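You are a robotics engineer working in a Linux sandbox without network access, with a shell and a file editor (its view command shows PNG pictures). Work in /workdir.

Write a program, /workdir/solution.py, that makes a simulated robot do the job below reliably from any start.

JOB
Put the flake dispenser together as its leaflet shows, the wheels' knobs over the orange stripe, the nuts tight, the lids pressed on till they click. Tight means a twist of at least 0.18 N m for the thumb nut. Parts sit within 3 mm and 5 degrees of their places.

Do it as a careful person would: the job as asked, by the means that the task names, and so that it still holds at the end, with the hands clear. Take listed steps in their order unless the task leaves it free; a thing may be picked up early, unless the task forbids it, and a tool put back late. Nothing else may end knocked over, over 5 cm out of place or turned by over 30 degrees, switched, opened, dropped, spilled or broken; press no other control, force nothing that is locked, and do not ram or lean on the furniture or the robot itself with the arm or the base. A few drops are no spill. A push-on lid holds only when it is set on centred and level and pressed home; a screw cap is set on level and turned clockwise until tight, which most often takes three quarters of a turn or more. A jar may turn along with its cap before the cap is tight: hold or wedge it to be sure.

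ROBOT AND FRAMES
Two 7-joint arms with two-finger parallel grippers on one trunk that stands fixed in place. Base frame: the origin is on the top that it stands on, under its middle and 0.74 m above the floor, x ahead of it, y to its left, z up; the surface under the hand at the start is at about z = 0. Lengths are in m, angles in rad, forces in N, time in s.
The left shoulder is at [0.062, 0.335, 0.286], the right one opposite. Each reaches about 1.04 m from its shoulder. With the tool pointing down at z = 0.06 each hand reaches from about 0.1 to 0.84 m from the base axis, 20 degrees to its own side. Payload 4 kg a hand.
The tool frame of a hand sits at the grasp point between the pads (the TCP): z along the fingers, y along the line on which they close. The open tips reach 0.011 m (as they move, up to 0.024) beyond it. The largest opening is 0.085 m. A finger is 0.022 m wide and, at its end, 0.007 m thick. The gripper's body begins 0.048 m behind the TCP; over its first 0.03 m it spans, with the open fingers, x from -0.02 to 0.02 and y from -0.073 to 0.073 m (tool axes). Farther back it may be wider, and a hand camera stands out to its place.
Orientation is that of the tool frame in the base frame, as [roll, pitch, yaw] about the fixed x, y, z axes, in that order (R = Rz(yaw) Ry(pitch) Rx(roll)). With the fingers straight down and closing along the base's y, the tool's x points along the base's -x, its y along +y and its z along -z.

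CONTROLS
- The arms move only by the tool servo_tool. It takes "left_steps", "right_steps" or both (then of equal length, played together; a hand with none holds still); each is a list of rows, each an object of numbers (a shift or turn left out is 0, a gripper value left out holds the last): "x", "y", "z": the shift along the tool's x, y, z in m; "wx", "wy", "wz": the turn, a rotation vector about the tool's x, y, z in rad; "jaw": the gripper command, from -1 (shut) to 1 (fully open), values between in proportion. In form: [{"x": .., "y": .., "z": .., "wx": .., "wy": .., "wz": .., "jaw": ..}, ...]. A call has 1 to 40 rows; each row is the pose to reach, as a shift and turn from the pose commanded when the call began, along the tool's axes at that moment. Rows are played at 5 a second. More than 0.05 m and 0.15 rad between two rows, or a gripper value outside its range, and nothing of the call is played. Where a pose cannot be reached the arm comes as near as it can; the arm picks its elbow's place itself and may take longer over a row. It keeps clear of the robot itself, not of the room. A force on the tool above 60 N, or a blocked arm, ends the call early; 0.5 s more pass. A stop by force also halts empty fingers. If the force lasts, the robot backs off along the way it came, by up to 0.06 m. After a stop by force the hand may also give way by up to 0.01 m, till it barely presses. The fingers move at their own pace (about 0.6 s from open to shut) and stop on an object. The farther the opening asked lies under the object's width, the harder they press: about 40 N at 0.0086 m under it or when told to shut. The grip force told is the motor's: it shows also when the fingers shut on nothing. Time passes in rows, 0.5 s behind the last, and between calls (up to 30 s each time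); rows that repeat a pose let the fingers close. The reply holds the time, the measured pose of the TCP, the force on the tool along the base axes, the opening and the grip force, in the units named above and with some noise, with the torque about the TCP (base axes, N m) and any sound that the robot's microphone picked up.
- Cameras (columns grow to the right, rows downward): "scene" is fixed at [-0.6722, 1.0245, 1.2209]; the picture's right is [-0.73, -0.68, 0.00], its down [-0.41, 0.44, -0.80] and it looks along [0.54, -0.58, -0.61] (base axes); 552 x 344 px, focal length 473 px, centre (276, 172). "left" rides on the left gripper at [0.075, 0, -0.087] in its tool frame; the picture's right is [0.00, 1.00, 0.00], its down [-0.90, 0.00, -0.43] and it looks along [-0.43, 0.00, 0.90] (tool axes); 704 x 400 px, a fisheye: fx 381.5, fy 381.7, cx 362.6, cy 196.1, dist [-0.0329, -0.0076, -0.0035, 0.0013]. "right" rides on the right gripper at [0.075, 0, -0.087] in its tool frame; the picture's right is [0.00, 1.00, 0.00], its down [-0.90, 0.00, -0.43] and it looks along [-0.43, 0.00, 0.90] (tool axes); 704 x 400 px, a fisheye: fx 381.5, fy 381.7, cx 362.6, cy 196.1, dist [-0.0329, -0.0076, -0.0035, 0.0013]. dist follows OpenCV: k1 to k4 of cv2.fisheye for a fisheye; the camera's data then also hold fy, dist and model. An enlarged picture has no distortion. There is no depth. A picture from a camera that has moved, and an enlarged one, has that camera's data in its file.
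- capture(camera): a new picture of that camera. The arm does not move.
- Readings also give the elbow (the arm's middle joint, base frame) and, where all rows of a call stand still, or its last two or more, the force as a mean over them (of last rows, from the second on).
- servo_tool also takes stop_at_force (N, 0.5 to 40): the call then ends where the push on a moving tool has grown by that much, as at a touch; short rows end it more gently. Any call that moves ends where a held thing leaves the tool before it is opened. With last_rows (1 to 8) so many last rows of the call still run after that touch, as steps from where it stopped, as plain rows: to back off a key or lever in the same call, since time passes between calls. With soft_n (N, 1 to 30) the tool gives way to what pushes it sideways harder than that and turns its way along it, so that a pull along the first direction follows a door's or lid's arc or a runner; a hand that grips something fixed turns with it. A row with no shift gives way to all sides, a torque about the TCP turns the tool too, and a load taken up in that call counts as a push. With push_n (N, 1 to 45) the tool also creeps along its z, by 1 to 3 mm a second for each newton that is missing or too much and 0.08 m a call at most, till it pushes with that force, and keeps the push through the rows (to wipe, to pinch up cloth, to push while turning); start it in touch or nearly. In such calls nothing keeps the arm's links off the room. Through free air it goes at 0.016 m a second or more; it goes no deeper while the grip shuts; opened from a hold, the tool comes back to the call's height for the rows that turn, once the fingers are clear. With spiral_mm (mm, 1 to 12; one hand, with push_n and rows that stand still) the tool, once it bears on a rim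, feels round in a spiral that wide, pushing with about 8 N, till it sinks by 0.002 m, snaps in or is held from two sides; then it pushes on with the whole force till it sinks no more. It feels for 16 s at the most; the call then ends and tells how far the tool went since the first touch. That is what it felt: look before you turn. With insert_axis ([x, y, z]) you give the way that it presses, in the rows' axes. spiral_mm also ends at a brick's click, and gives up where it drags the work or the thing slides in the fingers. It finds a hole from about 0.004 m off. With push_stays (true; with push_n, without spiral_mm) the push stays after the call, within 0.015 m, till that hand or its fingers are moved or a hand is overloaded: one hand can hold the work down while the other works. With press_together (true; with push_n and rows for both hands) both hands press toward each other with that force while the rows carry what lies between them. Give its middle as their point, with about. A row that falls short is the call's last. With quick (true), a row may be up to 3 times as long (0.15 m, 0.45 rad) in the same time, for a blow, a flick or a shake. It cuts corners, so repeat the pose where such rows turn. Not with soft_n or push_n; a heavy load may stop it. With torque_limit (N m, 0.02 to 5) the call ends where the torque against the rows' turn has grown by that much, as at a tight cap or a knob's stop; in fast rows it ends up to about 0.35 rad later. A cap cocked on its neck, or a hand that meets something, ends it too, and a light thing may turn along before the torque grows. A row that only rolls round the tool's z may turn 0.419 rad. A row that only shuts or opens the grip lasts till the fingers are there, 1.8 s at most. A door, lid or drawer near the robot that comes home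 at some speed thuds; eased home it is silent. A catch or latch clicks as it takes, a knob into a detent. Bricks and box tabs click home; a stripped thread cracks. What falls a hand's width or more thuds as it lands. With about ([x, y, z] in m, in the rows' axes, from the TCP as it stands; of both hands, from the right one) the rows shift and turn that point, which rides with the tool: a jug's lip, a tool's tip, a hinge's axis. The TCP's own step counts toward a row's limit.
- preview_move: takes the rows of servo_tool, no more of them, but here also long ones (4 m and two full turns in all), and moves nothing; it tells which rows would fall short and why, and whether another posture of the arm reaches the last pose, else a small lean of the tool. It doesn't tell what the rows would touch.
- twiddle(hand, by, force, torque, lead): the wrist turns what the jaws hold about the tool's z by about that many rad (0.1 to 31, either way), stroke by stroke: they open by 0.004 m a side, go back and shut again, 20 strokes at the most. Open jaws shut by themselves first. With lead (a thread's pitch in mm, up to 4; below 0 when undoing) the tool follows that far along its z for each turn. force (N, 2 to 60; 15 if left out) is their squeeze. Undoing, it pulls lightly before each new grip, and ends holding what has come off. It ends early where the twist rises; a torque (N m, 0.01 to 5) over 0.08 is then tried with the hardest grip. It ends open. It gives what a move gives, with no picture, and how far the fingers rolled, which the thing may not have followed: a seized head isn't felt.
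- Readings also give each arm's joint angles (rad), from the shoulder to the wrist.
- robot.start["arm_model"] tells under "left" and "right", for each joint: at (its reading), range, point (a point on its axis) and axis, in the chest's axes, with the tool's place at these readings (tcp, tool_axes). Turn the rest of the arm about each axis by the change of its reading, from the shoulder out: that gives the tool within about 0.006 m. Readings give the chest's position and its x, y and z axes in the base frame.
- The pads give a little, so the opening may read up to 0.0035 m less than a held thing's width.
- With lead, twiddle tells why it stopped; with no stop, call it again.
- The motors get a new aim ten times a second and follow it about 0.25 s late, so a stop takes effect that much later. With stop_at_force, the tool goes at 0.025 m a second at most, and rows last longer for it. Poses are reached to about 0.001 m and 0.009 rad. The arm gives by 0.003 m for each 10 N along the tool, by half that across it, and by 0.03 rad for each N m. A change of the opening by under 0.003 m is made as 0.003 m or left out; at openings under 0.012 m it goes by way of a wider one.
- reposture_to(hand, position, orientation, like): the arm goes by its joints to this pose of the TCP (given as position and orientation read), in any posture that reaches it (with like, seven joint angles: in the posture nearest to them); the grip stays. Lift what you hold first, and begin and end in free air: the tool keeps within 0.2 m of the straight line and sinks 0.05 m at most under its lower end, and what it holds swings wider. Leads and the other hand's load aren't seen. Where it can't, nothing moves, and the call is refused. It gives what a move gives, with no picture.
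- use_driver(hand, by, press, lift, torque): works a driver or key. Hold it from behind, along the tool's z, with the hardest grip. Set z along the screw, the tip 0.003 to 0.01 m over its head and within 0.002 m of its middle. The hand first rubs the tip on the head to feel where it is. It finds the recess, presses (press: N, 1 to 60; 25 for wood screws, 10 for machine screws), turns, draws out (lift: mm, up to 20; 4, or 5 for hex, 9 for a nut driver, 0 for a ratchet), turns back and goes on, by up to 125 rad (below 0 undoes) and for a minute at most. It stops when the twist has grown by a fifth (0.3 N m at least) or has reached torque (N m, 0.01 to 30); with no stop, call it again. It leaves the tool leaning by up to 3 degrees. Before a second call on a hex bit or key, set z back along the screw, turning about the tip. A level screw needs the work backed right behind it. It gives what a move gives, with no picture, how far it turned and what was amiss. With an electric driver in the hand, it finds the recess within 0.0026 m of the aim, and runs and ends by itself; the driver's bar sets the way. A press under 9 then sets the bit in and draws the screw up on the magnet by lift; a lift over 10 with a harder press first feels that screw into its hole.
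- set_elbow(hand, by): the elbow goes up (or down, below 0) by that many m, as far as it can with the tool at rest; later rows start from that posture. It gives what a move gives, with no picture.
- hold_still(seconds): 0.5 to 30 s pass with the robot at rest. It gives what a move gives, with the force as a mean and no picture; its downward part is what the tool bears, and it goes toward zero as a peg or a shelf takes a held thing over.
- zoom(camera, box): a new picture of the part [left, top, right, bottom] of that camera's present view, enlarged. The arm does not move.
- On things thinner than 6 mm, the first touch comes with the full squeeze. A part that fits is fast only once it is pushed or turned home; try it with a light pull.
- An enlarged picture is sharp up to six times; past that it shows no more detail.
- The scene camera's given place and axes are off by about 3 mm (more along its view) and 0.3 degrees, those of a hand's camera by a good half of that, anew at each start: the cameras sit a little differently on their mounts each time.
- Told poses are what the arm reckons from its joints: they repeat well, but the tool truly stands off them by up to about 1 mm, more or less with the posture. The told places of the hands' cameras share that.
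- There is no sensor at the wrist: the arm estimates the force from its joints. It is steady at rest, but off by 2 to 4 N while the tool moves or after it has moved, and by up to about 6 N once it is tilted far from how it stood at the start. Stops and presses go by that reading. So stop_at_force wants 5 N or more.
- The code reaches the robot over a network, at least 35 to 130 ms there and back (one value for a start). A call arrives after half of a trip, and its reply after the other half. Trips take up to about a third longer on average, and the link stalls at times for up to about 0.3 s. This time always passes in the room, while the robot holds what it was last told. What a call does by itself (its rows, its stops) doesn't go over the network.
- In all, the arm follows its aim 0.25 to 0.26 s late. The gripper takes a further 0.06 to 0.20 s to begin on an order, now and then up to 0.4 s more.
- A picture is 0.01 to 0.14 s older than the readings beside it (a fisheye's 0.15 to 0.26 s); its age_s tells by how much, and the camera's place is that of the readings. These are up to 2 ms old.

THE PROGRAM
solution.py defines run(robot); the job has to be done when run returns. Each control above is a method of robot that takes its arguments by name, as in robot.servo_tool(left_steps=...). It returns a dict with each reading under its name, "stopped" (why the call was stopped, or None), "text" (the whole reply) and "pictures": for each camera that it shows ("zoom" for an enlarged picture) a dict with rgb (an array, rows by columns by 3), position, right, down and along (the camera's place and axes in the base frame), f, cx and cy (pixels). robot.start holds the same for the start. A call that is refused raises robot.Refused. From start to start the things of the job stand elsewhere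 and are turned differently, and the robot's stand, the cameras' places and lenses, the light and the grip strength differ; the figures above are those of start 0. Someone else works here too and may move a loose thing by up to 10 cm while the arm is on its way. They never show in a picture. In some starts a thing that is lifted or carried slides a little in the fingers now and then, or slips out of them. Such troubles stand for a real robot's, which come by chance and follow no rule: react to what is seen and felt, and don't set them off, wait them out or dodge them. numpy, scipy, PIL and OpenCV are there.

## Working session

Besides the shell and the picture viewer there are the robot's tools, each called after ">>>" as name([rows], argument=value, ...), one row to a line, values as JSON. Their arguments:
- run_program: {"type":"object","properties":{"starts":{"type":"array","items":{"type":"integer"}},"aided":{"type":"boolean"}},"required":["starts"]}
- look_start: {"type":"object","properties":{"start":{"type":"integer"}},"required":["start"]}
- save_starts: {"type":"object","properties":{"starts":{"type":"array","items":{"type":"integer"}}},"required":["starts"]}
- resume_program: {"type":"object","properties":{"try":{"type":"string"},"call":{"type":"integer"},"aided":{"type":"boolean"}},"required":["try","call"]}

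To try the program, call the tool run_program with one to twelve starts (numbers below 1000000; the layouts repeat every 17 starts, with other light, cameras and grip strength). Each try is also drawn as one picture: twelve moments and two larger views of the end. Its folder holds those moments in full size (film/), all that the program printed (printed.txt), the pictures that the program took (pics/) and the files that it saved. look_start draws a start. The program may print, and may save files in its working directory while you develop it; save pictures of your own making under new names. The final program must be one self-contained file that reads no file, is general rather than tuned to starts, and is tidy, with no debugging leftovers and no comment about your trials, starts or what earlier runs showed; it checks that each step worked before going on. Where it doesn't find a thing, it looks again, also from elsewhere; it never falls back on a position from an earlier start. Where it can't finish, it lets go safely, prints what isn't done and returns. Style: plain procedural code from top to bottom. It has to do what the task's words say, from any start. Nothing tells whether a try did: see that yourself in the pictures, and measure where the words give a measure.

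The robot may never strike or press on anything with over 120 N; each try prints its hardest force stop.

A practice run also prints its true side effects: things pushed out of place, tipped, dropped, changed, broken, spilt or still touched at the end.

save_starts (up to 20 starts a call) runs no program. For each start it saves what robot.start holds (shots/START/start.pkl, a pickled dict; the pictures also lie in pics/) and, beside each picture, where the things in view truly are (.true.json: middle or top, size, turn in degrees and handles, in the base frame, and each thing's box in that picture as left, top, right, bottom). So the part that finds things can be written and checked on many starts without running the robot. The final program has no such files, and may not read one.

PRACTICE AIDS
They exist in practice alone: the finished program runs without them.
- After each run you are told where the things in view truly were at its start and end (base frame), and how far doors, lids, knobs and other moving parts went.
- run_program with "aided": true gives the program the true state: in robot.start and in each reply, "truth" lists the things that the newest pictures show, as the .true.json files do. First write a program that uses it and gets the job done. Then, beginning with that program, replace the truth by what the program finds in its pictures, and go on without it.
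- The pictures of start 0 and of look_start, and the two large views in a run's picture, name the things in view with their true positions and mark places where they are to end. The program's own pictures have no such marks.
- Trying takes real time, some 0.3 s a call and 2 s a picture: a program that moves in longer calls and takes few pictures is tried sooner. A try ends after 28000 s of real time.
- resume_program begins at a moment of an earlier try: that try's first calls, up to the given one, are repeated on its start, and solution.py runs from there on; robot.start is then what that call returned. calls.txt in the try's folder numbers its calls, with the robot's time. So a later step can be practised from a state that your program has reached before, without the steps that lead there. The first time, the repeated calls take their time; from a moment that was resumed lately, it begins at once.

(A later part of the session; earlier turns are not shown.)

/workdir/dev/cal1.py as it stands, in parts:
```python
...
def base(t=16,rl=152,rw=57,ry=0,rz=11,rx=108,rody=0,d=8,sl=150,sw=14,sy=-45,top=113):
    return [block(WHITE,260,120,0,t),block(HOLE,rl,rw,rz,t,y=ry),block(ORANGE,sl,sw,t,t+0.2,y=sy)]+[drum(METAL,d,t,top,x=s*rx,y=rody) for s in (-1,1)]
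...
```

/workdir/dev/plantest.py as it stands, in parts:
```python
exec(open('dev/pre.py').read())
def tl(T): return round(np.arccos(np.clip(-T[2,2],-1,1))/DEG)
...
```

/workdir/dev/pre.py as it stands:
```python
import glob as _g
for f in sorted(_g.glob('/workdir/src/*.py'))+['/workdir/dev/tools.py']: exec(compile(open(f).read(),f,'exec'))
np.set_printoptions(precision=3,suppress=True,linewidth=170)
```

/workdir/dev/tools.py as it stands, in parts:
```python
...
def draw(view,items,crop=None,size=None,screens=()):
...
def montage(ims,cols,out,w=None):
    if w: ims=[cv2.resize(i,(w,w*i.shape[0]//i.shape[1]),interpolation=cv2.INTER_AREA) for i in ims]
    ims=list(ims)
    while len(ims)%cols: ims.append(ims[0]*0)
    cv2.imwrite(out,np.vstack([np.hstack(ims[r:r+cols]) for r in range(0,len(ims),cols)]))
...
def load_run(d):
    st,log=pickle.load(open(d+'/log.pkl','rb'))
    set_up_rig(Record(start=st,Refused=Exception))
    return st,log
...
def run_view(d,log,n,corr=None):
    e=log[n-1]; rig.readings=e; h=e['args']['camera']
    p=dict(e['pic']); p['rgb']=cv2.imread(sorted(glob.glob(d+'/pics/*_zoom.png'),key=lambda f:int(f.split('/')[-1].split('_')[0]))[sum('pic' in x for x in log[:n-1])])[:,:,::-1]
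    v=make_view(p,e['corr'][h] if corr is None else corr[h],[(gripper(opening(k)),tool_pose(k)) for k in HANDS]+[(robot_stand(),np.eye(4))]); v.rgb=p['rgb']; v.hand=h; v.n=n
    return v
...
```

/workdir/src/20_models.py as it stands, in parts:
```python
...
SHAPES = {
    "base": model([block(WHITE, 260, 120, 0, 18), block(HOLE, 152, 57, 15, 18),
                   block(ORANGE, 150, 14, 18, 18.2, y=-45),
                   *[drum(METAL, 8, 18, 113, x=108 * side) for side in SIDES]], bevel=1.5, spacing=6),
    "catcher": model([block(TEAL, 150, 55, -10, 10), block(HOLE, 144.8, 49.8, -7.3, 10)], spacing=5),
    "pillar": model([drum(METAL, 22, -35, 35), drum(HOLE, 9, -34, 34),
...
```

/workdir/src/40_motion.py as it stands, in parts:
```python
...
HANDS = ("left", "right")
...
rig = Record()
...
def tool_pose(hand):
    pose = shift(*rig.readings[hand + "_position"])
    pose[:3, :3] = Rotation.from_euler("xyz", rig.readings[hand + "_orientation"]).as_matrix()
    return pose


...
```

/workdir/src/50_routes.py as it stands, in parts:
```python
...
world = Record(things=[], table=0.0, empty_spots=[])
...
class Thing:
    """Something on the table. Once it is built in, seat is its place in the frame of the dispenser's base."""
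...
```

>>> run_program(starts=[3,13,15])

```text
start 3: the program ran to its end; ended at 1503 s after 506 calls; force stops 0; side effects: none; picture: runs/011_start3/film.png
truly, at the start (base frame, m): dispenser base middle [0.291, 0.006, 0.049], turned 60.0 degrees; crumb catcher middle [0.387, 0.254, 0.01], turned 107.0 degrees; bridge plate middle [0.486, 0.288, 0.018], turned -93.0 degrees; pillar middle [0.359, 0.378, 0.035], turned -170.0 degrees; chute middle [0.356, -0.245, 0.037], turned -93.0 degrees; paddle wheel middle [0.268, -0.26, 0.018], turned -93.0 degrees; hopper middle [0.446, -0.251, 0.05], turned -93.0 degrees; pillar middle [0.306, 0.203, 0.035], turned -93.0 degrees; chute middle [0.345, -0.425, 0.037], turned -93.0 degrees; paddle wheel middle [0.267, -0.34, 0.018], turned -156.0 degrees; hopper middle [0.435, -0.43, 0.05], turned -93.0 degrees; thumb nut middle [0.313, 0.331, 0.008], turned -93.0 degrees; hopper lid middle [0.351, -0.335, 0.017], turned -93.0 degrees; thumb nut middle [0.431, 0.399, 0.008], turned -62.0 degrees; hopper lid middle [0.44, -0.34, 0.017], turned -93.0 degrees; hopper board middle [0.351, -0.335, 0.006], turned -93.0 degrees
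truly, at the end (base frame, m): dispenser base middle [0.29, 0.006, 0.049], turned 63.0 degrees; crumb catcher middle [0.291, 0.006, 0.014], turned 62.0 degrees; bridge plate middle [0.29, 0.006, 0.084], turned -117.0 degrees; pillar middle [0.34, 0.101, 0.045], turned 133.0 degrees; chute middle [0.312, 0.046, 0.105], turned -118.0 degrees; paddle wheel middle [0.318, 0.043, 0.11], turned 63.0 degrees; hopper middle [0.312, 0.046, 0.178], turned -28.0 degrees; pillar middle [0.24, -0.09, 0.045], turned -111.0 degrees; chute middle [0.27, -0.033, 0.105], turned -117.0 degrees; paddle wheel middle [0.275, -0.037, 0.11], turned 63.0 degrees; hopper middle [0.27, -0.033, 0.178], turned -27.0 degrees; thumb nut middle [0.241, -0.09, 0.096], turned -129.0 degrees; hopper lid middle [0.27, -0.033, 0.232], turned -27.0 degrees; thumb nut middle [0.34, 0.101, 0.096], turned -127.0 degrees; hopper lid middle [0.312, 0.046, 0.232], turned -28.0 degrees; hopper board middle [0.351, -0.335, 0.006], turned -93.0 degrees

start 13: the program ran to its end; ended at 1648 s after 548 calls; force stops 0; side effects: none; picture: runs/011_start13/film.png
truly, at the start (base frame, m): dispenser base middle [0.38, -0.004, 0.049], turned -91.0 degrees; crumb catcher middle [0.302, 0.325, 0.01], turned -84.0 degrees; bridge plate middle [0.392, 0.335, 0.018], turned -84.0 degrees; pillar middle [0.207, 0.41, 0.035], turned -84.0 degrees; chute middle [0.251, -0.169, 0.018], turned 23.0 degrees; paddle wheel middle [0.284, -0.293, 0.017], turned -79.0 degrees; hopper middle [0.453, -0.238, 0.05], turned -79.0 degrees; pillar middle [0.251, 0.193, 0.035], turned -40.0 degrees; chute middle [0.4, -0.432, 0.037], turned -79.0 degrees; paddle wheel middle [0.324, -0.374, 0.017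], turned -173.0 degrees; hopper middle [0.489, -0.415, 0.05], turned -79.0 degrees; thumb nut middle [0.31, 0.164, 0.0], turned -168.0 degrees; hopper lid middle [0.383, -0.344, 0.017], turned -79.0 degrees; thumb nut middle [0.245, 0.316, 0.008], turned -75.0 degrees; hopper lid middle [0.471, -0.327, 0.017], turned -79.0 degrees; dispenser leaflet middle [0.6, 0.017, 0.124], turned -85.0 degrees
truly, at the end (base frame, m): dispenser base middle [0.376, -0.007, 0.049], turned -93.0 degrees; crumb catcher middle [0.249, 0.031, 0.002], turned -120.0 degrees; bridge plate middle [0.376, -0.007, 0.084], turned -93.0 degrees; pillar middle [0.37, -0.115, 0.045], turned -144.0 degrees; chute middle [0.374, -0.052, 0.105], turned -94.0 degrees; paddle wheel middle [0.374, 0.039, 0.11], turned -93.0 degrees; hopper middle [0.38, 0.039, 0.178], turned -3.0 degrees; pillar middle [0.382, 0.101, 0.045], turned -56.0 degrees; chute middle [0.379, 0.038, 0.105], turned -93.0 degrees; paddle wheel middle [0.369, -0.051, 0.11], turned -94.0 degrees; hopper middle [0.375, -0.051, 0.178], turned -94.0 degrees; thumb nut middle [0.382, 0.101, 0.096], turned 157.0 degrees; hopper lid middle [0.375, -0.051, 0.232], turned -4.0 degrees; thumb nut middle [0.413, -0.178, 0.0], turned 14.0 degrees; hopper lid middle [0.38, 0.039, 0.232], turned -3.0 degrees; pillar board middle [0.307, 0.325, 0.003], turned -84.0 degrees

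start 15: the program ran to its end; ended at 2336 s after 836 calls; force stops 0; side effects: none; picture: runs/011_start15/film.png
truly, at the start (base frame, m): dispenser base middle [0.362, 0.001, 0.052], turned 6.0 degrees; crumb catcher middle [0.38, 0.292, 0.013], turned -92.0 degrees; bridge plate middle [0.47, 0.289, 0.021], turned -92.0 degrees; pillar middle [0.256, 0.468, 0.005], turned -171.0 degrees; chute middle [0.302, -0.212, 0.038], turned 89.0 degrees; paddle wheel middle [0.28, -0.267, 0.02], turned -92.0 degrees; hopper middle [0.457, -0.253, 0.053], turned -92.0 degrees; pillar middle [0.306, 0.151, 0.03], turned 126.0 degrees; chute middle [0.361, -0.43, 0.04], turned -92.0 degrees; paddle wheel middle [0.275, -0.407, 0.02], turned -92.0 degrees; hopper middle [0.544, -0.521, 0.024], turned -134.0 degrees; thumb nut middle [0.302, 0.347, 0.011], turned -161.0 degrees; hopper lid middle [0.295, -0.334, 0.017], turned -93.0 degrees; thumb nut middle [0.318, 0.215, 0.011], turned 156.0 degrees; hopper lid middle [0.454, -0.343, 0.02], turned -92.0 degrees; hopper board middle [0.364, -0.34, 0.009], turned -92.0 degrees
truly, at the end (base frame, m): dispenser base middle [0.362, 0.001, 0.052], turned 6.0 degrees; crumb catcher middle [0.238, 0.087, 0.005], turned -171.0 degrees; bridge plate middle [0.362, 0.002, 0.087], turned 6.0 degrees; pillar middle [0.469, 0.012, 0.048], turned -62.0 degrees; chute middle [0.407, 0.007, 0.108], turned -174.0 degrees; paddle wheel middle [0.408, 0.0, 0.113], turned 6.0 degrees; hopper middle [0.408, 0.007, 0.181], turned -84.0 degrees; pillar middle [0.255, -0.01, 0.048], turned -62.0 degrees; chute middle [0.179, 0.138, 0.03], turned 0.0 degrees; paddle wheel middle [0.318, -0.008, 0.105], turned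 6.0 degrees; hopper middle [0.544, -0.521, 0.024], turned -134.0 degrees; thumb nut middle [0.254, -0.009, 0.099], turned -178.0 degrees; hopper lid middle [0.293, 0.154, 0.015], turned -82.0 degrees; thumb nut middle [0.469, 0.012, 0.099], turned 123.0 degrees; hopper lid middle [0.408, 0.007, 0.235], turned -84.0 degrees; hopper board middle [0.364, -0.34, 0.009], turned -92.0 degrees
```

```bash
cd /workdir; grep -v '^$' runs/011_start3/printed.txt | cut -c1-330 | grep -v 'TOUCH$' | head -150
```

```text
  11   29    # set_elbow left hand out of reach, approached as far as the arm can: row 1
  11   29    elbow [-0.5 -0.2 -0.6  2.1 -0.5  1.2  1.6] -> [-0.5 -0.2 -0.6  2.1 -0.5  1.2  1.6]
  14   34    # set_elbow left hand out of reach, approached as far as the arm can: row 1
  14   34    elbow [-0.   0.2 -1.1  1.8  0.1  1.3  1.5] -> [ 0.1  0.2 -0.9  1.8  0.1  1.3  1.6]
  18   42    # set_elbow left hand out of reach, approached as far as the arm can: row 1
  18   42    elbow [-0.1  0.  -0.6  2.  -0.1  1.1  1. ] -> [-0.1  0.  -0.6  2.  -0.1  1.1  1. ]
  26   64    # set_elbow left hand out of reach, approached as far as the arm can: row 1
  26   64    elbow [-0.5  0.3 -0.9  1.6 -0.1  1.1  1.2] -> [-0.4  0.3 -0.7  1.7 -0.2  1.1  1.3]
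  29   68    # set_elbow left hand out of reach, approached as far as the arm can: row 1
  29   68    elbow [-0.8  0.3 -0.6  1.6 -0.2  1.3  1.8] -> [-0.5  0.3 -0.2  1.6 -0.3  1.4  1.9]
  41   92    # set_elbow right hand out of reach, approached as far as the arm can: row 1
  41   92    elbow [-0.5 -0.2 -0.6  2.1 -0.5  1.2  1.6] -> [-0.5 -0.2 -0.6  2.1 -0.5  1.2  1.6]
  44   98    # set_elbow right hand out of reach, approached as far as the arm can: row 1
  44   98    elbow [-0.   0.2 -1.1  1.8  0.1  1.3  1.5] -> [ 0.1  0.2 -0.9  1.8  0.1  1.3  1.6]
  48  105    # set_elbow right hand out of reach, approached as far as the arm can: row 1
  48  105    elbow [-0.1  0.  -0.6  2.  -0.1  1.1  1. ] -> [-0.1  0.  -0.6  2.  -0.1  1.1  1. ]
  56  127    # set_elbow right hand out of reach, approached as far as the arm can: row 1
  56  127    elbow [-0.5  0.3 -0.9  1.6 -0.1  1.1  1.3] -> [-0.4  0.3 -0.7  1.6 -0.2  1.2  1.3]
  59  131    # set_elbow right hand out of reach, approached as far as the arm can: row 1
  59  131    elbow [-0.8  0.3 -0.6  1.6 -0.2  1.3  1.8] -> [-0.5  0.3 -0.2  1.6 -0.3  1.4  2. ]
  62  134 search [.,.,.,.,.,.,.,.,.,.,.,.,.,.,.,.,.,.] [[0.0500,-0.6800],[0.7200,0.6800]] [base,leaflet,hopper board,pillar board] [-0.0200,0.0100] -> None [base@[292   5  -9],leaflet@[629 -46 132],hopper board@[ 350 -335   -7],pillar board@[398 292 -10]] cpu15
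  62  134 search [.,.,.,.,.,.,.,.,.,.,.,.,.,.,.,.,.,.] [[0.0500,-0.6800],[0.7200,0.6800]] {'base': namespace(count=1, folds=1, flips=False, ups=[array([0., 0., 1.])]), 'leaflet': namespace(count=1, folds=1, flips=False, ups=[array([0. , 0.8, 0.6])]), 'hopper board': namespace(count=1, folds=1, flips=False, ups=[array([0., 0., 1.
  72  188  inspect catcher@[386 255  10] right -> True [ 0.4 -0.4 -0.5  0.   0.   0. ] 
  76  198   still_there catcher@[387 254  10] right -> True  sc 0.88 
  80  207  pick catcher@[387 254  10] plan(right c5 t0/0 w55/75) -> True w 54.7 
  83  214    measure_hold right . -> True [ 0.3 -0.2 -0.5  0.1 -0.2 -0. ] sc 0.83 0.84 0.84 0.52 0.84 0.84 0.51 
  83  214    track_assembly [.] -> True [ 0.1 -1.  -0.  -0.  -0.   0.2] sc 0.74 
  86  220    measure_hold right . -> True [-0.5 -0.2  0.   0.   0.  -0.1] sc 0.86 0.86 0.86 0.51 0.86 0.86 0.51 
  87  222   line_up right catcher+0 . -> True [ 0.1 -1.  -0.  -0.  -0.   0.2] 
  88  223   lower right . -> 0.0025 [ 0.2  0.2  2.5 -0.   0.1  0.1] 
  89  241       # servo_tool the right tool went since the first touch: [0.0011, 0.0001, -0.0018]
  89  241    move right . -> fell short  
  89  241   feel_for_seat right . -> -0.0054 [ 1.7  0.7 -5.4  0.   0.1  3.1] 
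  89  241  insert plan(right c5 t0/0 w55/75) catcher+0 -> True  
  92  244  confirm right catcher+0 -> True [catcher@[292   6  18]] sc 0.57 
  92  244 build_in catcher+0 -> True  cpu4
catcher True
  95  255      # set_elbow right hand out of reach, approached as far as the arm can: row 1
  95  255      elbow [-0.2 -0.1  0.7  2.   0.1  1.2  0.8] -> [-0.2 -0.1  0.7  2.   0.1  1.2  0.8]
 103  273  inspect pillar@[359 378  36] left -> True [   0.2   -0.3   -0.3   -0.     0.  -128.7] 
 107  285   still_there pillar@[359 378  35] left -> True  sc 0.83 
 111  293  pick pillar@[359 378  35] plan(left c3 t0/0 w22/42) -> True w 22.0 
 113  298    measure_hold left . -> True [-0.7 -0.5 -0.1  0.3 -0.1 -0. ] sc 0.86 0.87 0.74 0.70 0.72 0.72 0.52 
 113  298    track_assembly [.] -> True [ 1.6  0.8 -0.  -0.  -0.   3.2] sc 0.78 
 116  300    measure_hold left . -> True [ 0.6  0.3  0.2 -0.  -0.1  0. ] sc 0.84 0.84 0.84 0.66 0.85 0.62 0.52 
 117  302   line_up left pillar+108 . -> True [ 1.6  0.8 -0.  -0.  -0.   3.2] 
 118  307   lower left . -> -0.0009 [-0.8 -0.7 -0.9 -0.  -0.  -0.1] 
 118  307  insert plan(left c3 t0/0 w22/42) pillar+108 -> True  
 121  310  confirm left pillar+108 -> True [pillar@[341 101  46]] sc 0.82 
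 121  310 build_in pillar+108 -> True  
pillar True
 124  320      # set_elbow left hand out of reach, approached as far as the arm can: row 1
 124  320      elbow [-0.4 -0.1  0.5  2.   0.1  1.2  0.9] -> [-0.4 -0.1  0.5  2.   0.1  1.2  0.9]
 132  342  inspect pillar@[306 203  36] right -> True [  0.2  -0.   -0.1   0.    0.  -17.7] 
 135  348   still_there pillar@[306 203  36] right -> True  sc 0.86 
 139  356  pick pillar@[306 203  36] plan(right c3 t0/0 w22/42) -> True w 20.3 
 141  361    measure_hold right . -> True [ 0.1 -0.3 -0.   0.2 -0.3 -0. ] sc 0.76 0.77 0.47 0.38 0.71 0.44 0.47 
 141  361    track_assembly [.] -> True [-0.5  0.4  0.  -0.   0.   0.1] sc 0.77 
 144  363    measure_hold right . -> True [ 0.1  0.   0.   0.1 -0.2  0. ] sc 0.81 0.81 0.58 0.62 0.81 0.59 0.49 
 145  364   line_up right pillar-108 . -> True [-0.5  0.4  0.  -0.   0.   0.1] 
 146  370   lower right . -> -0.0005 [-0.7 -1.  -0.5  0.1  0.2 -0.7] 
 146  370  insert plan(right c3 t0/0 w22/42) pillar-108 -> True  
 149  372  confirm right pillar-108 -> True [pillar@[242 -90  46]] sc 0.75 
 149  372 build_in pillar-108 -> True  
pillar True
 152  384      # set_elbow right hand out of reach, approached as far as the arm can: row 1
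 152  384      elbow [ 0.1 -0.2  0.9  2.   0.1  1.2  0.8] -> [ 0.1 -0.2  0.9  2.   0.1  1.2  0.8]
 159  403  inspect plate@[486 288  18] left -> True [-0.5  0.2  0.4 -0.  -0.   0.1] 
 163  412   still_there plate@[485 288  18] left -> True  sc 0.96 
 167  421  pick plate@[485 288  18] plan(left c3 t0/0 w56/76) -> True w 56.0 
 170  428       # set_elbow left hand out of reach, approached as far as the arm can: row 1
 170  428       elbow [ 0.6  0.5 -0.6  1.9  0.3  0.9  0.8] -> [ 0.7  0.4 -0.4  1.9  0.2  0.8  0.9]
 171  428    measure_hold left . -> True [ 0.3 -0.6  0.1  0.1 -0.3 -0. ] sc 0.83 0.83 0.83 0.31 0.83 0.83 0.28 
 171  428    track_assembly [.] -> True [-0.2 -0.9 -0.   0.   0.  -0.3] sc 0.74 
 174  431    measure_hold left . -> True [-0.2  0.4 -0.3 -0.1 -0.2 -0. ] sc 0.81 0.82 0.82 0.32 0.82 0.81 0.27 
 175  432   line_up left plate+0 . -> True [-0.2 -0.9 -0.   0.   0.  -0.3] 
 176  434   lower left . -> 0.0255 [-1.6 -1.3 25.5 -0.1 -0.6 -0.2] 
 177  439       # servo_tool the left tool went since the first touch: [0.0015, 0.0024, -0.0263] | stopped in row 3 (left hand): it sank and bears again, or is held from two sides; the commanded pose is now the measured one
 177  439   feel_for_seat left . -> -0.0006 [-0.1  1.  -0.6  0.  -0.1  0.3] 
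 177  439  insert plan(left c3 t0/0 w56/76) plate+0 -> True  
 180  442  confirm left plate+0 -> True [plate@[291   6  85]] sc 0.85 
 180  442 build_in plate+0 -> True  cpu4
plate True
 188  461  inspect nut@[431 399   9] left -> True [  0.4   0.   -0.1   0.    0.  103.4] 
 192  472   still_there nut@[431 399   8] left -> True  sc 0.71 
 196  480  pick nut@[431 399   8] plan(left c4 t0/0 w28/48) -> True w 27.5 
 199  486    measure_hold left . -> True [-4.4 -0.5  5.   0.1 -3.2 -0. ] sc 0.66 0.78 0.77 0.78 0.78 0.77 0.42 
 199  486    track_assembly [.] -> True [ 0.3  0.8 -0.  -0.  -0.   0.1] sc 0.80 
 202  488    measure_hold left . -> True [ 0.3  0.3  0.1 -0.1  0.1 -0. ] sc 0.74 0.74 0.74 0.74 0.74 0.74 0.34 
 203  490   line_up left nut+108 . -> True [ 0.3  0.8 -0.  -0.  -0.   0.1] 
 204  491   lower left . -> 0.0042 [ 0.4 -0.9  4.2 -0.3 -0.1 -0.1] 
 205  499       # servo_tool the left tool went since the first touch: [-0.0035, 0.0029, -0.0106] | stopped in row 3 (left hand): it sank and bears again, or is held from two sides; the commanded pose is now the measured one
 205  499   feel_for_seat left . -> -0.0070 [-2.9  2.2 -7.  -0.1 -0.1  0.2] 
 205  499  insert plan(left c4 t0/0 w28/48) nut+108 -> True  
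 208  502  confirm left nut+108 -> True [nut@[341 102 104]] sc 0.75 
 212  573     # twiddle fingers rolled: 16.581 | strokes: 6
 213  644     # twiddle fingers rolled: 15.708 | strokes: 6
 214  683     # twiddle fingers rolled: 5.603 | strokes: 4 | stopped: the twist at the wrist rose to the torque asked for
 215  684  tighten nut+108 -> True  
 215  684 build_in nut+108 -> True  
nut True
 218  692      # set_elbow left hand out of reach, approached as far as the arm can: row 1
 218  692      elbow [-1.4  0.3 -0.8  2.4 -0.   0.6  2.2] -> [-1.3  0.3 -0.7  2.4 -0.1  0.7  2.3]
 222  700      # set_elbow left hand out of reach, approached as far as the arm can: row 1
 222  700      elbow [-0.4  0.2 -0.6  2.3  0.2  0.6  1.3] -> [-0.4  0.2 -0.6  2.3  0.2  0.6  1.3]
 225  706      # set_elbow left hand out of reach, approached as far as the arm can: row 1
 225  706      elbow [-0.9  0.5 -0.7  2.1  0.   0.7  1.9] -> [-0.6  0.4 -0.2  2.1 -0.3  0.8  2.2]
 226  706  inspect nut@[313 331   9] right -> True [  0.   -0.2  -0.   -0.    0.  -18.3] 
 234  732   still_there nut@[313 331   9] right -> True  sc 0.74 
 238  741  pick nut@[313 331   9] plan(right c4 t0/0 w28/48) -> True w 27.2 
 241  750       # set_elbow right hand out of reach, approached as far as the arm can: row 1
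 241  750       elbow [ 1.5  0.2  0.7  2.2 -0.2  0.8  0.1] -> [ 1.5  0.2  0.7  2.2 -0.2  0.8  0.1]
 242  750    measure_hold right . -> True [-3.1  0.   4.5  0.  -2.8  0. ] sc 0.68 0.75 0.73 0.74 0.75 0.73 0.34 
 242  750    track_assembly [.] -> True [-0.1  0.1  0.  -0.  -0.   0.1] sc 0.82 
 245  752    measure_hold right . -> True [ 0.1  0.   0.1 -0.   0.2 -0. ] sc 0.72 0.72 0.71 0.72 0.72 0.70 0.34 
 246  754   line_up right nut-108 . -> True [-0.1  0.1  0.  -0.  -0.   0.1] 
 247  755   lower right . -> 0.0052 [-2.4  1.4  5.2  0.2 -0.2  0.1] 
 248  764       # servo_tool the right tool went since the first touch: [-0.0008, -0.0057, -0.0108] | stopped in row 3 (right hand): it sank and bears again, or is held from two sides; the commanded pose is now the measured one
 248  764   feel_for_seat right . -> -0.0059 [-3.  -3.9 -5.9  0.  -0.1  0.1] 
 248  764  insert plan(right c4 t0/0 w28/48) nut-108 -> True  
 251  766  confirm right nut-108 -> True [nut@[242 -90 104]] sc 0.73 
 253  770      # set_elbow right hand out of reach, approached as far as the arm can: row 1
 253  770      elbow [ 1.5  0.2  0.6  2.2 -0.2  0.8  0.4] -> [ 1.5  0.2  0.6  2.2 -0.2  0.8  0.4]
 256  837     # twiddle fingers rolled: 16.057 | strokes: 6
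 257  897     # twiddle fingers rolled: 13.09 | strokes: 5
 258  950     # twiddle fingers rolled: 8.587 | strokes: 5 | stopped: the twist at the wrist rose to the torque asked for
 259  951  tighten nut-108 -> True  
 259  951 build_in nut-108 -> True  
nut True
 261  956      # set_elbow right hand out of reach, approached as far as the arm can: row 1
 261  956      elbow [ 1.4  0.1  0.6  2.4  0.3  0.7 -2.1] -> [ 1.4  0.1  0.6  2.4  0.3  0.7 -2.1]
 265  963      # set_elbow right hand out of reach, approached as far as the arm can: row 1
 265  963      elbow [ 0.8  0.2  0.7  2.2 -0.2  0.8 -1. ] -> [ 0.8  0.2  0.7  2.2 -0.2  0.8 -1. ]
 268  968      # set_elbow right hand out of reach, approached as far as the arm can: row 1
 268  968      elbow [ 1.3  0.5  0.8  2.  -0.   0.8 -1.6] -> [ 1.2  0.4  0.6  2.   0.1  0.8 -1.7]
 269  968  inspect chute@[ 356 -245   38] right -> True [ 0.1  0.1 -0.2 -0.   0.  -0.1] 
 273  980   still_there chute@[ 356 -245   38] right -> True  sc 0.84 
 277  988  pick chute@[ 356 -245   38] plan(right c3 t0/0 w52/72) -> True w 52.0 
 280  995    measure_hold right . -> True [ 0.2 -0.5  0.   0.1 -0.2 -0. ] sc 0.88 0.88 0.57 0.67 0.88 0.57 0.50 
 280  995    track_assembly [.] -> True [-1.   0.2 -0.   0.   0.  -0.5] sc 0.71 
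 283  999    measure_hold right . -> True [ 0.2  0.2 -0.1  0.   0.  -0. ] sc 0.80 0.80 0.54 0.47 0.80 0.53 0.48 
 284 1000   line_up right chute+45 . -> True [-0.7  0.3 -0.   0.   0.  -0.7] 
 285 1002   lower right . -> 0.0002 [ 0.6 -0.1  0.2 -0.  -0.1  0.1] 
 285 1002  insert plan(right c3 t0/0 w52/72) chute+45 -> True  
 288 1005  confirm right chute+45 -> True [chute@[312  46 106]] sc 0.79 
 288 1005 build_in chute+45 -> True  cpu4
chute True
 291 1014      # set_elbow right hand out of reach, approached as far as the arm can: row 1
 291 1014      elbow [ 0.9  0.1  0.7  2.5  0.4  0.7 -2.1] -> [ 0.9  0.1  0.7  2.5  0.4  0.7 -2.1]
 295 1021      # set_elbow right hand out of reach, approached as far as the arm can: row 1
```

View /workdir/runs/011_start3/film.png

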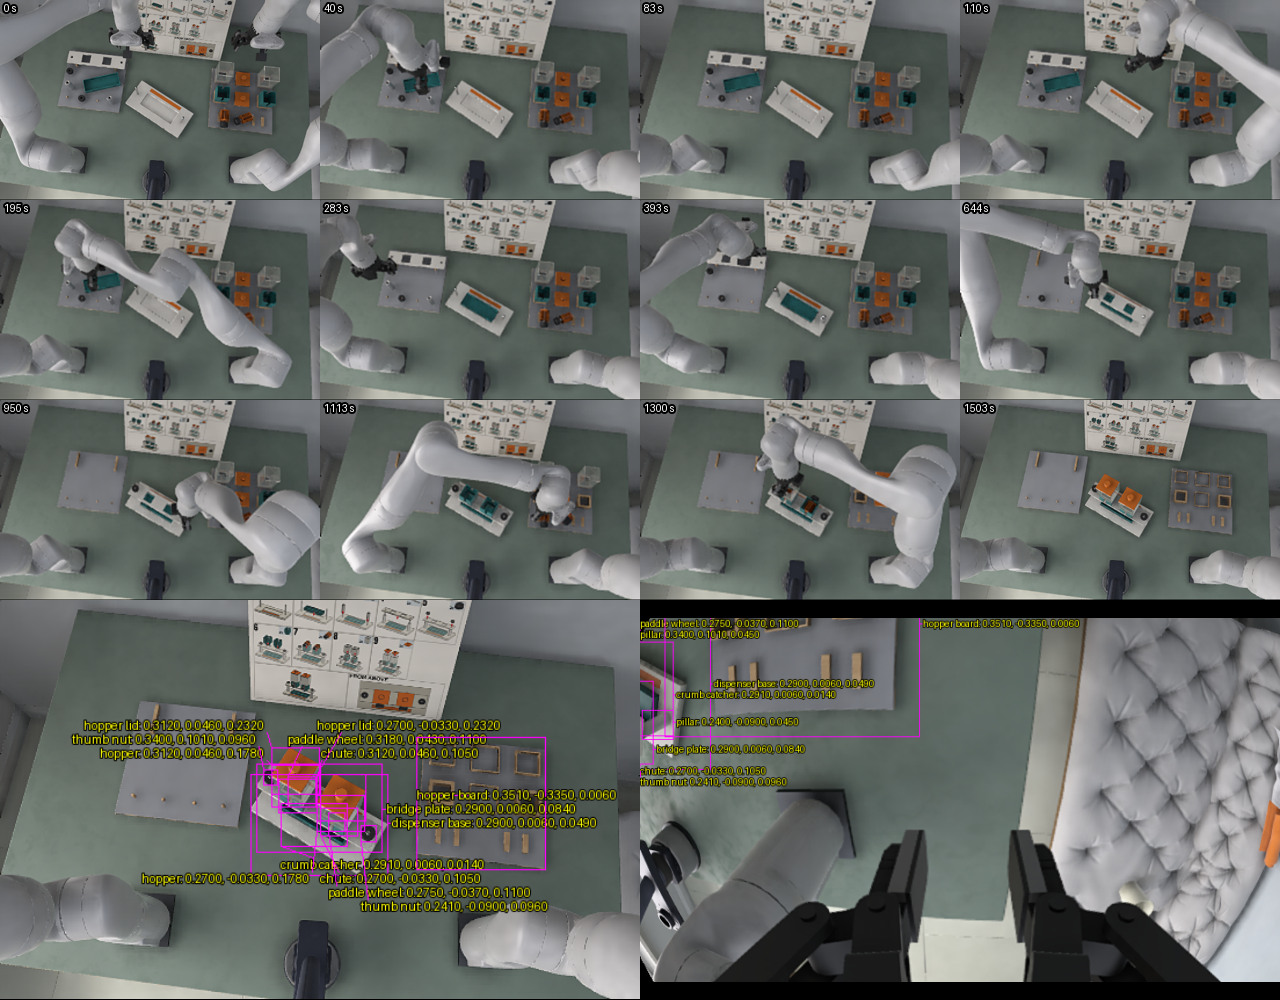

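```bash
cd /workdir && cat > dev/show.sh <<'E'
grep -v '^$' /workdir/runs/$1/printed.txt | grep -v 'TOUCH$' | grep -v 'elbow' | sed -e 's/; the commanded pose is now the measured one//; s/servo_tool //; s/the [a-z]* tool went since the first touch/went/; s/stopped in row . ([a-z]* hand)://; s/\[\.,[.,]*\]//; s/{.base.*)}//; s/  */ /g' | cut -c1-${2:-200}
E
sh dev/show.sh 011_start3 | sed -n '/^ 288/,$p' | grep -E 'lower|feel|#|press|measure|line_up|confirm|real'; echo; sh dev/show.sh 011_start13 | head -24;  sh dev/show.sh 011_start13 | sed -n '/inspect pillar/,$p' | grep -E 'lower|feel|#|press|False|pick|real|short'
```

```text
 288 1005 confirm right chute+45 -> True [chute@[312 46 106]] sc 0.79 
 310 1057 measure_hold right . -> True [-0.5 -0.4 -0. 0.1 -0.1 -0.1] sc 0.88 0.88 0.57 0.62 0.88 0.88 0.51 
 313 1060 measure_hold right . -> True [ 0.3 0.2 0. 0. 0.1 -0. ] sc 0.79 0.79 0.53 0.58 0.79 0.53 0.46 
 314 1062 line_up right chute-45 . -> True [ 0.3 -0.1 0. -0. -0. 0. ] 
 315 1064 lower right . -> -0.0001 [-0.5 -0.3 -0.1 0. -0.2 -0.5] 
 318 1067 confirm right chute-45 -> True [chute@[270 -33 106]] sc 0.80 
 343 1140 measure_hold left . -> True [ 0.4 -0.1 0.2 0. 0.8 -0.2] sc 0.87 0.87 0.55 0.78 0.87 0.55 0.48 
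 346 1142 measure_hold left . -> True [ 0.2 0.2 -0.1 -0. -0. -0.1] sc 0.84 0.85 0.84 0.70 0.84 0.84 0.34 
 347 1144 line_up left wheel+45 . -> True [-0.6 -0.5 -0. -0. 0. -0. ] 
 348 1147 lower left . -> 0.0000 [ 0.7 -0.9 0.1 -0.2 0.1 0.2] 
 351 1150 confirm left wheel+45 -> True [wheel@[317 43 111]] sc 0.60 
 379 1231 measure_hold left . -> True [-0.2 -0.2 2.2 0.2 1.5 1. ] sc 0.71 0.83 0.83 0.83 0.83 0.82 0.77 
 382 1233 measure_hold left . -> True [-0.3 -0.1 -0.1 0. -0.1 0.2] sc 0.78 0.79 0.79 0.76 0.79 0.79 0.75 
 383 1235 line_up left wheel-45 . -> True [-0.6 -0.4 -0. -0. 0. -0. ] 
 384 1238 lower left . -> -0.0006 [ 0. -0.7 -0.5 0. 0.2 0. ] 
 387 1241 confirm left wheel-45 -> True [wheel@[274 -37 111]] sc 0.74 
 408 1297 measure_hold right . -> True [ 1. -0. -0.4 -0. -0.1 0.1] sc 0.74 0.78 0.51 0.39 0.78 0.44 0.43 
 411 1300 measure_hold right . -> True [ 0.7 -0.3 -0.5 0.1 -0. -0. ] sc 0.79 0.80 0.47 0.43 0.80 0.42 0.40 
 412 1301 line_up right hopper+45 . -> True [ 0.6 0.7 0. -0. -0. 0.5] 
 413 1303 lower right . -> 0.0012 [ 1. 0.6 1.2 -0.1 0.2 -0.2] 
 416 1306 confirm right hopper+45 -> True [hopper@[312 47 179]] sc 0.68 
 433 1348 measure_hold right . -> True [ 1.1 -0.2 -0.4 -0.4 -0.3 -0.1] sc 0.76 0.77 0.42 0.44 0.63 0.34 0.43 
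 436 1351 measure_hold right . -> True [ 0.1 0.3 -0.2 -0. 0.1 0. ] sc 0.77 0.77 0.47 0.45 0.77 0.40 0.41 
 437 1352 line_up right hopper-45 . -> True [ 0.5 -0.1 -0. 0. -0. 0.2] 
 438 1354 lower right . -> 0.0100 [ 0.3 -0.3 10. -0. -0. 0.4] 
 439 1371 # went: [-0.0003, -0.001, -0.0002]
 439 1371 feel_for_seat right . -> 0.0013 [ 0.6 -0.9 1.3 0.1 -0.2 0.6] 
 442 1375 confirm right hopper-45 -> True [hopper@[269 -34 179]] sc 0.70 
 459 1415 measure_hold right . -> True [ 0.4 -0.1 0.1 0.1 0.3 -0. ] sc 0.87 0.87 0.87 0.73 0.87 0.87 0.73 
 462 1417 measure_hold right . -> True [ 0.1 -0.1 0.2 0. 0. 0. ] sc 0.85 0.85 0.64 0.85 0.85 0.85 0.85 
 463 1419 line_up right lid+45 . -> True [-0.1 0.3 0. 0. -0. 0. ] 
 464 1420 lower right . -> 0.0008 [ 0.5 -1. 0.8 -0.1 0.2 -0.1] 
 466 1424 # heard: snap
 468 1428 press_lid right -> False 
 471 1431 confirm right lid+45 -> True [lid@[312 47 232]] sc 0.81 
 491 1476 measure_hold right . -> True [-0.1 -0.3 0.2 0.1 -0.2 0. ] sc 0.85 0.86 0.86 0.86 0.86 0.86 0.46 
 494 1479 measure_hold right . -> True [ 0.3 -0.1 0.3 0. 0.3 0.1] sc 0.84 0.84 0.69 0.84 0.84 0.84 0.43 
 495 1480 line_up right lid-45 . -> True [ 0.3 0.7 -0. 0. -0. -0.3] 
 496 1482 lower right . -> 0.0009 [-0. -0.6 0.9 -0.1 0.1 0. ] 
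 497 1484 # heard: snap
 500 1489 press_lid right -> False 
 503 1493 confirm right lid-45 -> True [lid@[269 -32 232]] sc 0.79 
real 1642 s, in calls 1521 s, cpu 103, sim 1503.3

 62 131 search [[0.0500,-0.6800],[0.7200,0.6800]] [base,leaflet,hopper board,pillar board] [-0.0200,0.0100] -> None [base@[379 -5 -7],leaflet@[595 16 126],hopper board@[ 383 -345 -14],pillar board@[30
 62 131 search [[0.0500,-0.6800],[0.7200,0.6800]] [-0.0010,0.0240] -> None [catcher@[303 326 9],plate@[392 335 19],chute@[ 251 -169 18],chute@[ 401 -433 38],lid@[ 383 -344 17],lid@[ 472 -327 16],wheel
 71 184 inspect catcher@[303 326 9] right -> True [-0.1 -0.7 0.7 0. -0. -0.1] 
 74 193 still_there catcher@[302 325 10] right -> True sc 0.87 
 78 201 pick catcher@[302 325 10] plan(right c6 t0/0 w55/75) -> True w 54.8 
 80 206 measure_hold right . -> True [-0.2 0. 0.2 0.1 -0.1 0.1] sc 0.86 0.86 0.58 0.74 0.86 0.86 0.51 
 80 206 track_assembly [.] -> False [ 0. 0. 0. -0. 0. -0.] sc 0.00 
 86 216 search [[ 100 -284],[660 276]] [base] [-0.0010,0.0010] -> None [base@[380 -4 -8]] 
 86 216 track_assembly -> True [-0. 0.1 0. -0. 0. -0. ] sc 0.90 
 86 216 find_assembly -> True 
 86 216 line_up right catcher+0 . -> False [-0.4 0.2 -0.2 0. 0. 0.1] 
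 88 222 measure_hold right . -> True [-0.2 0.4 0.1 0. 0.1 -0.1] sc 0.86 0.87 0.58 0.73 0.87 0.87 0.61 
 88 222 track_assembly [.] -> False [ 0. 0. 0. -0. 0. -0.] sc 0.00 
 94 234 search [[ 100 -284],[660 276]] [base] [-0.0010,0.0010] -> None [base@[380 -3 -8]] 
 94 234 track_assembly -> True [-0. -0.1 0. 0. 0. 0. ] sc 0.88 
 94 234 find_assembly -> True 
 94 234 line_up right catcher+0 . -> False [ 0.2 0.6 -0.3 0. -0. -0.1] 
 96 239 measure_hold right . -> True [-0. -0.3 0.3 0.1 -0. 0.1] sc 0.86 0.87 0.53 0.74 0.87 0.87 0.54 
 96 239 track_assembly [.] -> False [ 0. 0. 0. 0. 0. -0.] sc 0.00 
 102 249 search [[ 100 -283],[660 277]] [base] [-0.0010,0.0010] -> None [base@[380 -4 -8]] 
 102 249 track_assembly -> True [ 0. -0. -0. -0. 0. -0.] sc 0.90 
 102 249 find_assembly -> True 
 102 249 line_up right catcher+0 . -> False [-0.3 -0.6 0.4 -0. 0. 0.1] 
 102 249 insert plan(right c6 t0/0 w55/75) catcher+0 -> False cpu5
 118 282 pick pillar@[251 193 34] plan(right c3 t0/0 w22/42) -> True w 20.5 
 125 294 lower right . -> 0.0015 [ 0.6 0.7 1.5 -0. 0.1 0.1] 
 150 368 still_there pillar@[206 410 30] right -> False sc 0.72 
 150 368 pick pillar@[206 410 30] plan(right c5 t15/15 w22/42) -> False w 42.4 
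 170 430 still_there pillar@[209 412 31] left -> False sc 0.62 
 170 430 pick pillar@[209 412 31] plan(left c5 t14/15 w22/42) -> False w 42.1 
 189 474 pick pillar@[208 412 35] plan(left c5 t14/15 w22/42) -> True w 20.5 
 197 492 lower left . -> -0.0003 [-0.4 -0.2 -0.3 -0.2 0.2 -0.2] 
 218 536 pick plate@[392 335 18] plan(left c5 t0/0 w56/76) -> True w 55.9 
 226 549 lower left . -> -0.0007 [ 0.6 -0.1 -0.7 -0. 0. -0.2] 
 249 602 pick nut@[309 165 0] plan(right c4 t0/0 w28/48) -> True w 28.1 
 256 609 lower right . -> 0.0042 [ 0. 0.3 4.2 0.2 0. -0.1] 
 257 617 # went: [-0.0036, -0.0039, -0.0112] | it sank and bears again, or is held from two sides
 257 617 feel_for_seat right . -> -0.0068 [-3.3 -3.6 -6.8 -0.3 -0.5 -0.1] 
 264 687 # twiddle fingers rolled: 16.232 | strokes: 6
 265 758 # twiddle fingers rolled: 15.533 | strokes: 6
 266 797 # twiddle fingers rolled: 5.603 | strokes: 4 | stopped: the twist at the wrist rose to the torque asked for
 285 839 pick nut@[245 317 8] plan(right c4 t0/0 w28/48) -> True w 28.1 
 293 850 lower right . -> 0.0055 [ 0.1 -0. 5.5 -0.1 -0.2 0.2] 
 294 867 # went: [-0.0004, 0.0006, -0.0072]
 294 867 feel_for_seat right . -> -0.0017 [-0.2 1. -1.7 -0.3 0.5 0.8] 
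 301 899 # twiddle heard: thud | fingers rolled: 3.84 | strokes: 2 | stopped: the grip shut on nothing
 302 958 # twiddle fingers rolled: 10.524 | strokes: 6
 303 1029 # twiddle fingers rolled: 14.486 | strokes: 8
 304 1089 # twiddle fingers rolled: 12.566 | strokes: 5
 305 1142 # twiddle fingers rolled: 6.981 | strokes: 5 | stopped: it turns too hard, or the strokes slip, at about 0.20 N m
 323 1183 pick chute@[ 400 -432 37] plan(right c3 t0/0 w52/72) -> True w 52.1 
 330 1195 lower right . -> -0.0004 [-0.5 0.1 -0.4 0.2 0. 0.2] 
 351 1240 pick chute@[ 251 -169 18] plan(right c16 t45/45 w52/72) -> True w 52.1 
 359 1256 lower right . -> -0.0004 [ 0.5 0.4 -0.4 -0.2 0.1 0.3] 
 384 1320 pick wheel@[ 284 -294 18] plan(left c5 t0/0 w31/51) -> True w 31.6 
 392 1332 lower left . -> -0.0004 [ 2. -0.4 -0.1 -0.1 -0.4 0.1] 
 420 1400 pick wheel@[ 325 -374 19] plan(left c6 t15/0 w31/51) -> True w 32.4 
 429 1415 lower left . -> -0.0012 [ 2.2 -0.2 -0.8 -0.3 -0.5 -0.1] 
 451 1464 pick hopper@[ 454 -238 52] plan(right c3 t0/0 w59/79) -> True w 58.9 
 458 1474 lower right . -> 0.0106 [-0.3 -0.4 10.6 -0.1 0.2 -0.6] 
 459 1477 # went: [0.0005, 0.0001, -0.009] | it sank and bears again, or is held from two sides
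 459 1477 feel_for_seat right . -> 0.0015 [ 0.4 -0.1 1.5 -0.1 0.1 -0.2] 
 476 1513 pick hopper@[ 489 -415 52] plan(right c3 t0/0 w59/79) -> True w 58.9 
 484 1526 lower right . -> 0.0012 [ 0.1 -0.2 1.2 0.2 0.2 0.2] 
 501 1560 pick lid@[ 471 -326 16] plan(right c4 t0/0 w22/42) -> True w 21.9 
 509 1574 lower right . -> 0.0010 [ 0.4 -0. 1. -0.1 -0.1 -0.2] 
 511 1577 # heard: snap
 513 1581 press_lid right -> False 
 515 1584 move right . -> fell short 
 531 1621 pick lid@[ 383 -344 15] plan(right c4 t0/0 w22/42) -> True w 21.9 
 539 1632 lower right . -> 0.0005 [ 0.6 0. 0.5 -0.1 0. 0.1] 
 541 1636 # heard: snap
 543 1639 press_lid right -> False 
 545 1642 move right . -> fell short 
real 1740 s, in calls 1602 s, cpu 114, sim 1648.3
```

```bash
cd /workdir && sh dev/show.sh 011_start15 150 | grep -E 'lower|feel|#|press|False|pick|real|short|None$|None $|put_down|review' | grep -v twiddle | head -90
cat >> dev/tools.py <<'E'
def state_at(log,n):
    e=log[n-1]; rig.readings=dict(e); world.things=[Thing(*x) for x in e['things']]; world.table=e['table']
    for h in HANDS:
        vars(rig.arms[h]).update(e['arms'][h]); rig.arms[h].correction=e['corr'][h]
E
cat > dev/pic.py <<'E'
exec(open('dev/pre.py').read())
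ims=[]
for a in sys.argv[3:]:
  d,*ns=a.split(':'); d='runs/'+d.replace('s','_start',1); st,log=load_run(d)
  for n in ns:
    bare=n.endswith('b'); n=int(n.strip('b'))
    while 'pic' not in log[n-1]: n-=1
    state_at(log,min(n+1,len(log))); v=run_view(d,log,n)
    items=[(SHAPES[t.kind],t.pose) for t in world.things]+[(SHAPES[r.held],tool_pose(h)@r.hold) for h,r in rig.arms.items() if r.held]
    im=draw(v,[] if bare else items,screens=items); cv2.putText(im,'%s %d'%(d[5:],n),(5,25),0,.8,(0,0,255),2); ims.append(im)
montage(ims,int(sys.argv[1]),'v/a.png',int(sys.argv[2]))
E
python3 dev/pic.py 3 440 011s13:80:255:146:150 011s3:202:174
```

```text
 78 206 pick catcher@[381 292 13] plan(right c5 t0/0 w55/75) -> True w 55.2 
 81 214 track_assembly [.] -> False [ 0. 0. 0. -0. -0. -0.] sc 0.00 
 87 225 line_up right catcher+0 . -> False [-0. -0.4 -0.3 -0. -0. -0.1] 
 89 230 track_assembly [.] -> False [0. 0. 0. 0. 0. 0.] sc 0.00 
 96 242 line_up right catcher+0 . -> False [-0.1 0.3 0.5 0. -0. -0. ] 
 99 248 track_assembly [.] -> False [ 0. 0. 0. -0. 0. 0.] sc 0.00 
 105 259 line_up right catcher+0 . -> False [ 0. -0.1 -0. 0. -0. 0. ] 
 105 259 insert plan(right c5 t0/0 w55/75) catcher+0 -> False cpu5
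 106 262 # heard: thud
 108 263 build_in catcher+0 -> False cpu8
catcher False
 120 298 review -> [pillar@[306 150 30]] 
 129 317 inspect pillar@[306 150 30] left -> False [ 0. 0. 0. 0. -0. 0.] cpu6
 150 383 pick pillar@[256 469 6] plan(right c18 t60/30 w22/42) -> True w 20.4 
 160 405 lower right . -> -0.0006 [ 0.8 0. -0.6 0.1 -0.2 -0.2] 
 179 458 pick pillar@[347 165 14] plan(left c19 t61/30 w22/42) -> False w 41.7 
 191 489 pick pillar@[347 165 13] plan(left c19 t61/30 w22/42) -> False w 41.7 
 203 520 pick pillar@[347 166 13] plan(left c19 t61/30 w22/42) -> False w 41.7 
 215 551 pick pillar@[347 166 13] plan(left c19 t61/30 w22/42) -> False w 41.7 
 228 584 pick pillar@[347 166 13] plan(left c20 t61/30 w22/42) -> False w 41.7 
 240 615 pick pillar@[346 165 14] plan(left c18 t61/30 w22/42) -> False w 41.7 
 254 649 pick pillar@[345 165 14] plan(left c18 t61/30 w22/42) -> True w 21.6 
 263 668 lower left . -> 0.0945 [ 1.7 0.8 94.8 -0.2 0.9 -0.1] 
 264 679 # went: [-0.0038, -0.0006, -0.0802]
 264 679 move left . -> fell short 
 264 679 feel_for_seat left . -> 0.0146 [-1.6 -0.3 14.6 -0.2 0.1 0. ] 
 272 692 lower left . -> -0.0009 [-1.4 0.1 -0.9 0. -0. 0.3] 
 288 722 still_there plate@[465 289 12] left -> False sc 0.20 
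 288 722 pick plate@[465 289 12] plan(left c5 t4/0 w56/76) -> False w 75.9 
 295 738 review -> [plate@[465 289 12]] 
 302 751 inspect plate@[465 289 12] left -> False [ 0. 0. 0. -0. -0. 0.] cpu11
 316 792 pick plate@[405 268 7] plan(left c7 t0/0 w56/76) -> True w 56.1 
 324 808 lower left . -> 0.0078 [ 1.5 -0.8 7.8 -0.1 -0.3 -0.1] 
 325 814 # went: [-0.0005, 0.0016, -0.0081] | it sank and bears again, or is held from two sides
 325 814 feel_for_seat left . -> -0.0005 [ 0.9 0.7 -0.5 0.1 -0.3 -0.2] 
 351 873 pick nut@[316 214 11] plan(right c4 t0/0 w28/48) -> True w 27.9 
 359 884 lower right . -> 0.0038 [ 0.2 0.2 3.8 -0.2 -0.1 0.2] 
 360 889 # went: [-0.0033, -0.0033, -0.0105] | it sank and bears again, or is held from two sides
 360 889 feel_for_seat right . -> -0.0068 [-3.6 -3. -6.8 0.2 0.1 0.2] 
 397 1152 pick nut@[301 347 11] plan(right c5 t0/0 w28/48) -> True w 27.3 
 406 1169 lower right . -> 0.0039 [-0. -1. 3.9 -0.1 0.2 -0.1] 
 407 1175 # went: [-0.0022, -0.0042, -0.0107] | it sank and bears again, or is held from two sides
 407 1175 feel_for_seat right . -> -0.0070 [-1.3 -4. -7. -0.1 -0.4 -0.1] 
 438 1419 pick chute@[ 361 -430 40] plan(right c3 t0/0 w52/72) -> True w 51.9 
 439 1424 # heard: thud | stopped in row 22 (right hand): the held thing left the tool
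 439 1424 travel right . -> False 
 439 1424 line_up right chute+45 . -> False [ 0. 0. 0. -0. 0. 0.] 
 450 1444 holding right -> False cpu17
 450 1444 holding right -> False 
 450 1444 insert plan(right c3 t0/0 w52/72) chute+45 -> False cpu17
 450 1444 holding right -> False 
 468 1513 pick chute@[ 303 -211 39] plan(left c3 t0/0 w52/72) -> True w 51.9 
 476 1526 lower left . -> 0.0174 [ 1.6 -0.4 17.4 -0.1 -0.5 -0.1] 
 477 1532 # went: [-0.0024, 0.0, -0.0176] | it sank and bears again, or is held from two sides
 477 1532 feel_for_seat left . -> -0.0003 [-1.3 -0.6 -0.3 -0.1 -0.3 0.1] 
 487 1552 # left hand out of reach, approached as far as the arm can: row 20 (row 20: the arm would meet the other arm; short by 0.008 m and 0.052 rad
 487 1552 move left . . . . . . . . . . . . . . . . . . . . . -> fell short 
 487 1552 travel left . -> False 
 487 1552 pick chute@[ 352 -150 20] plan(left c12 t30/60 w52/72) -> False w 61.2 
 494 1570 # left hand out of reach, approached as far as the arm can: row 20 (row 20: the arm would meet the other arm; short by 0.007 m and 0.052 rad
 500 1579 move left . -> fell short 
 500 1579 pick chute@[ 353 -151 22] plan(left c12 t30/60 w52/72) -> True w 51.9 
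 505 1592 lower left . -> 0.0011 [-1.3 -1.1 1.1 0. 0.2 0.2] 
 507 1595 put_down plan(left c12 t30/60 w52/72) -> None 
 520 1631 # right hand out of reach, approached as far as the arm can: row 13 (row 13: the arm would meet the robot's body; short by 0.008 m and 0.14 
 520 1631 move right . . . . . . . . . . . . . . . . . . . -> fell short 
 520 1631 travel right . -> False 
 520 1631 pick chute@[178 138 30] plan(right c3 t0/0 w52/72) -> False w 61.2 
 530 1648 # right hand out of reach, approached as far as the arm can: row 5 (row 5: the arm would meet the robot's body; short by 0.013 m and 0.122 r
 530 1648 move right . . . . . . . . . . . . . . . . . -> fell short 
 530 1648 travel right . -> False 
 530 1648 pick chute@[178 138 30] plan(right c3 t0/0 w52/72) -> False w 61.2 
 540 1666 # right hand out of reach, approached as far as the arm can: row 5 (row 5: the arm would meet the robot's body; short by 0.003 m and 0.035 r
 540 1666 move right . . . . . . . . . . . . . . . . . -> fell short 
 540 1666 travel right . -> False 
 540 1666 pick chute@[178 138 30] plan(right c3 t0/0 w52/72) -> False w 61.2 
 550 1684 # right hand out of reach, approached as far as the arm can: row 5 (row 5: the arm would meet the robot's body; short by 0.008 m and 0.087 r
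 550 1684 move right . . . . . . . . . . . . . . . . . -> fell short 
 550 1684 travel right . -> False 
 550 1684 pick chute@[178 138 30] plan(right c3 t0/0 w52/72) -> False w 61.2 
 560 1702 # right hand out of reach, approached as far as the arm can: row 5 (row 5: the arm would meet the robot's body; short by 0.013 m and 0.122 r
 560 1702 move right . . . . . . . . . . . . . . . . . -> fell short 
 560 1702 travel right . -> False 
 560 1702 pick chute@[178 138 30] plan(right c3 t0/0 w52/72) -> False w 61.2 
 570 1721 # right hand out of reach, approached as far as the arm can: row 5 (row 5: the arm would meet the robot's body; short by 0.014 m and 0.122 r
 570 1721 move right . . . . . . . . . . . . . . . . . -> fell short 
 570 1721 travel right . -> False 
 570 1721 pick chute@[178 138 30] plan(right c3 t0/0 w52/72) -> False w 61.2 
 570 1721 build_in chute-45 -> False cpu17
chute False
```

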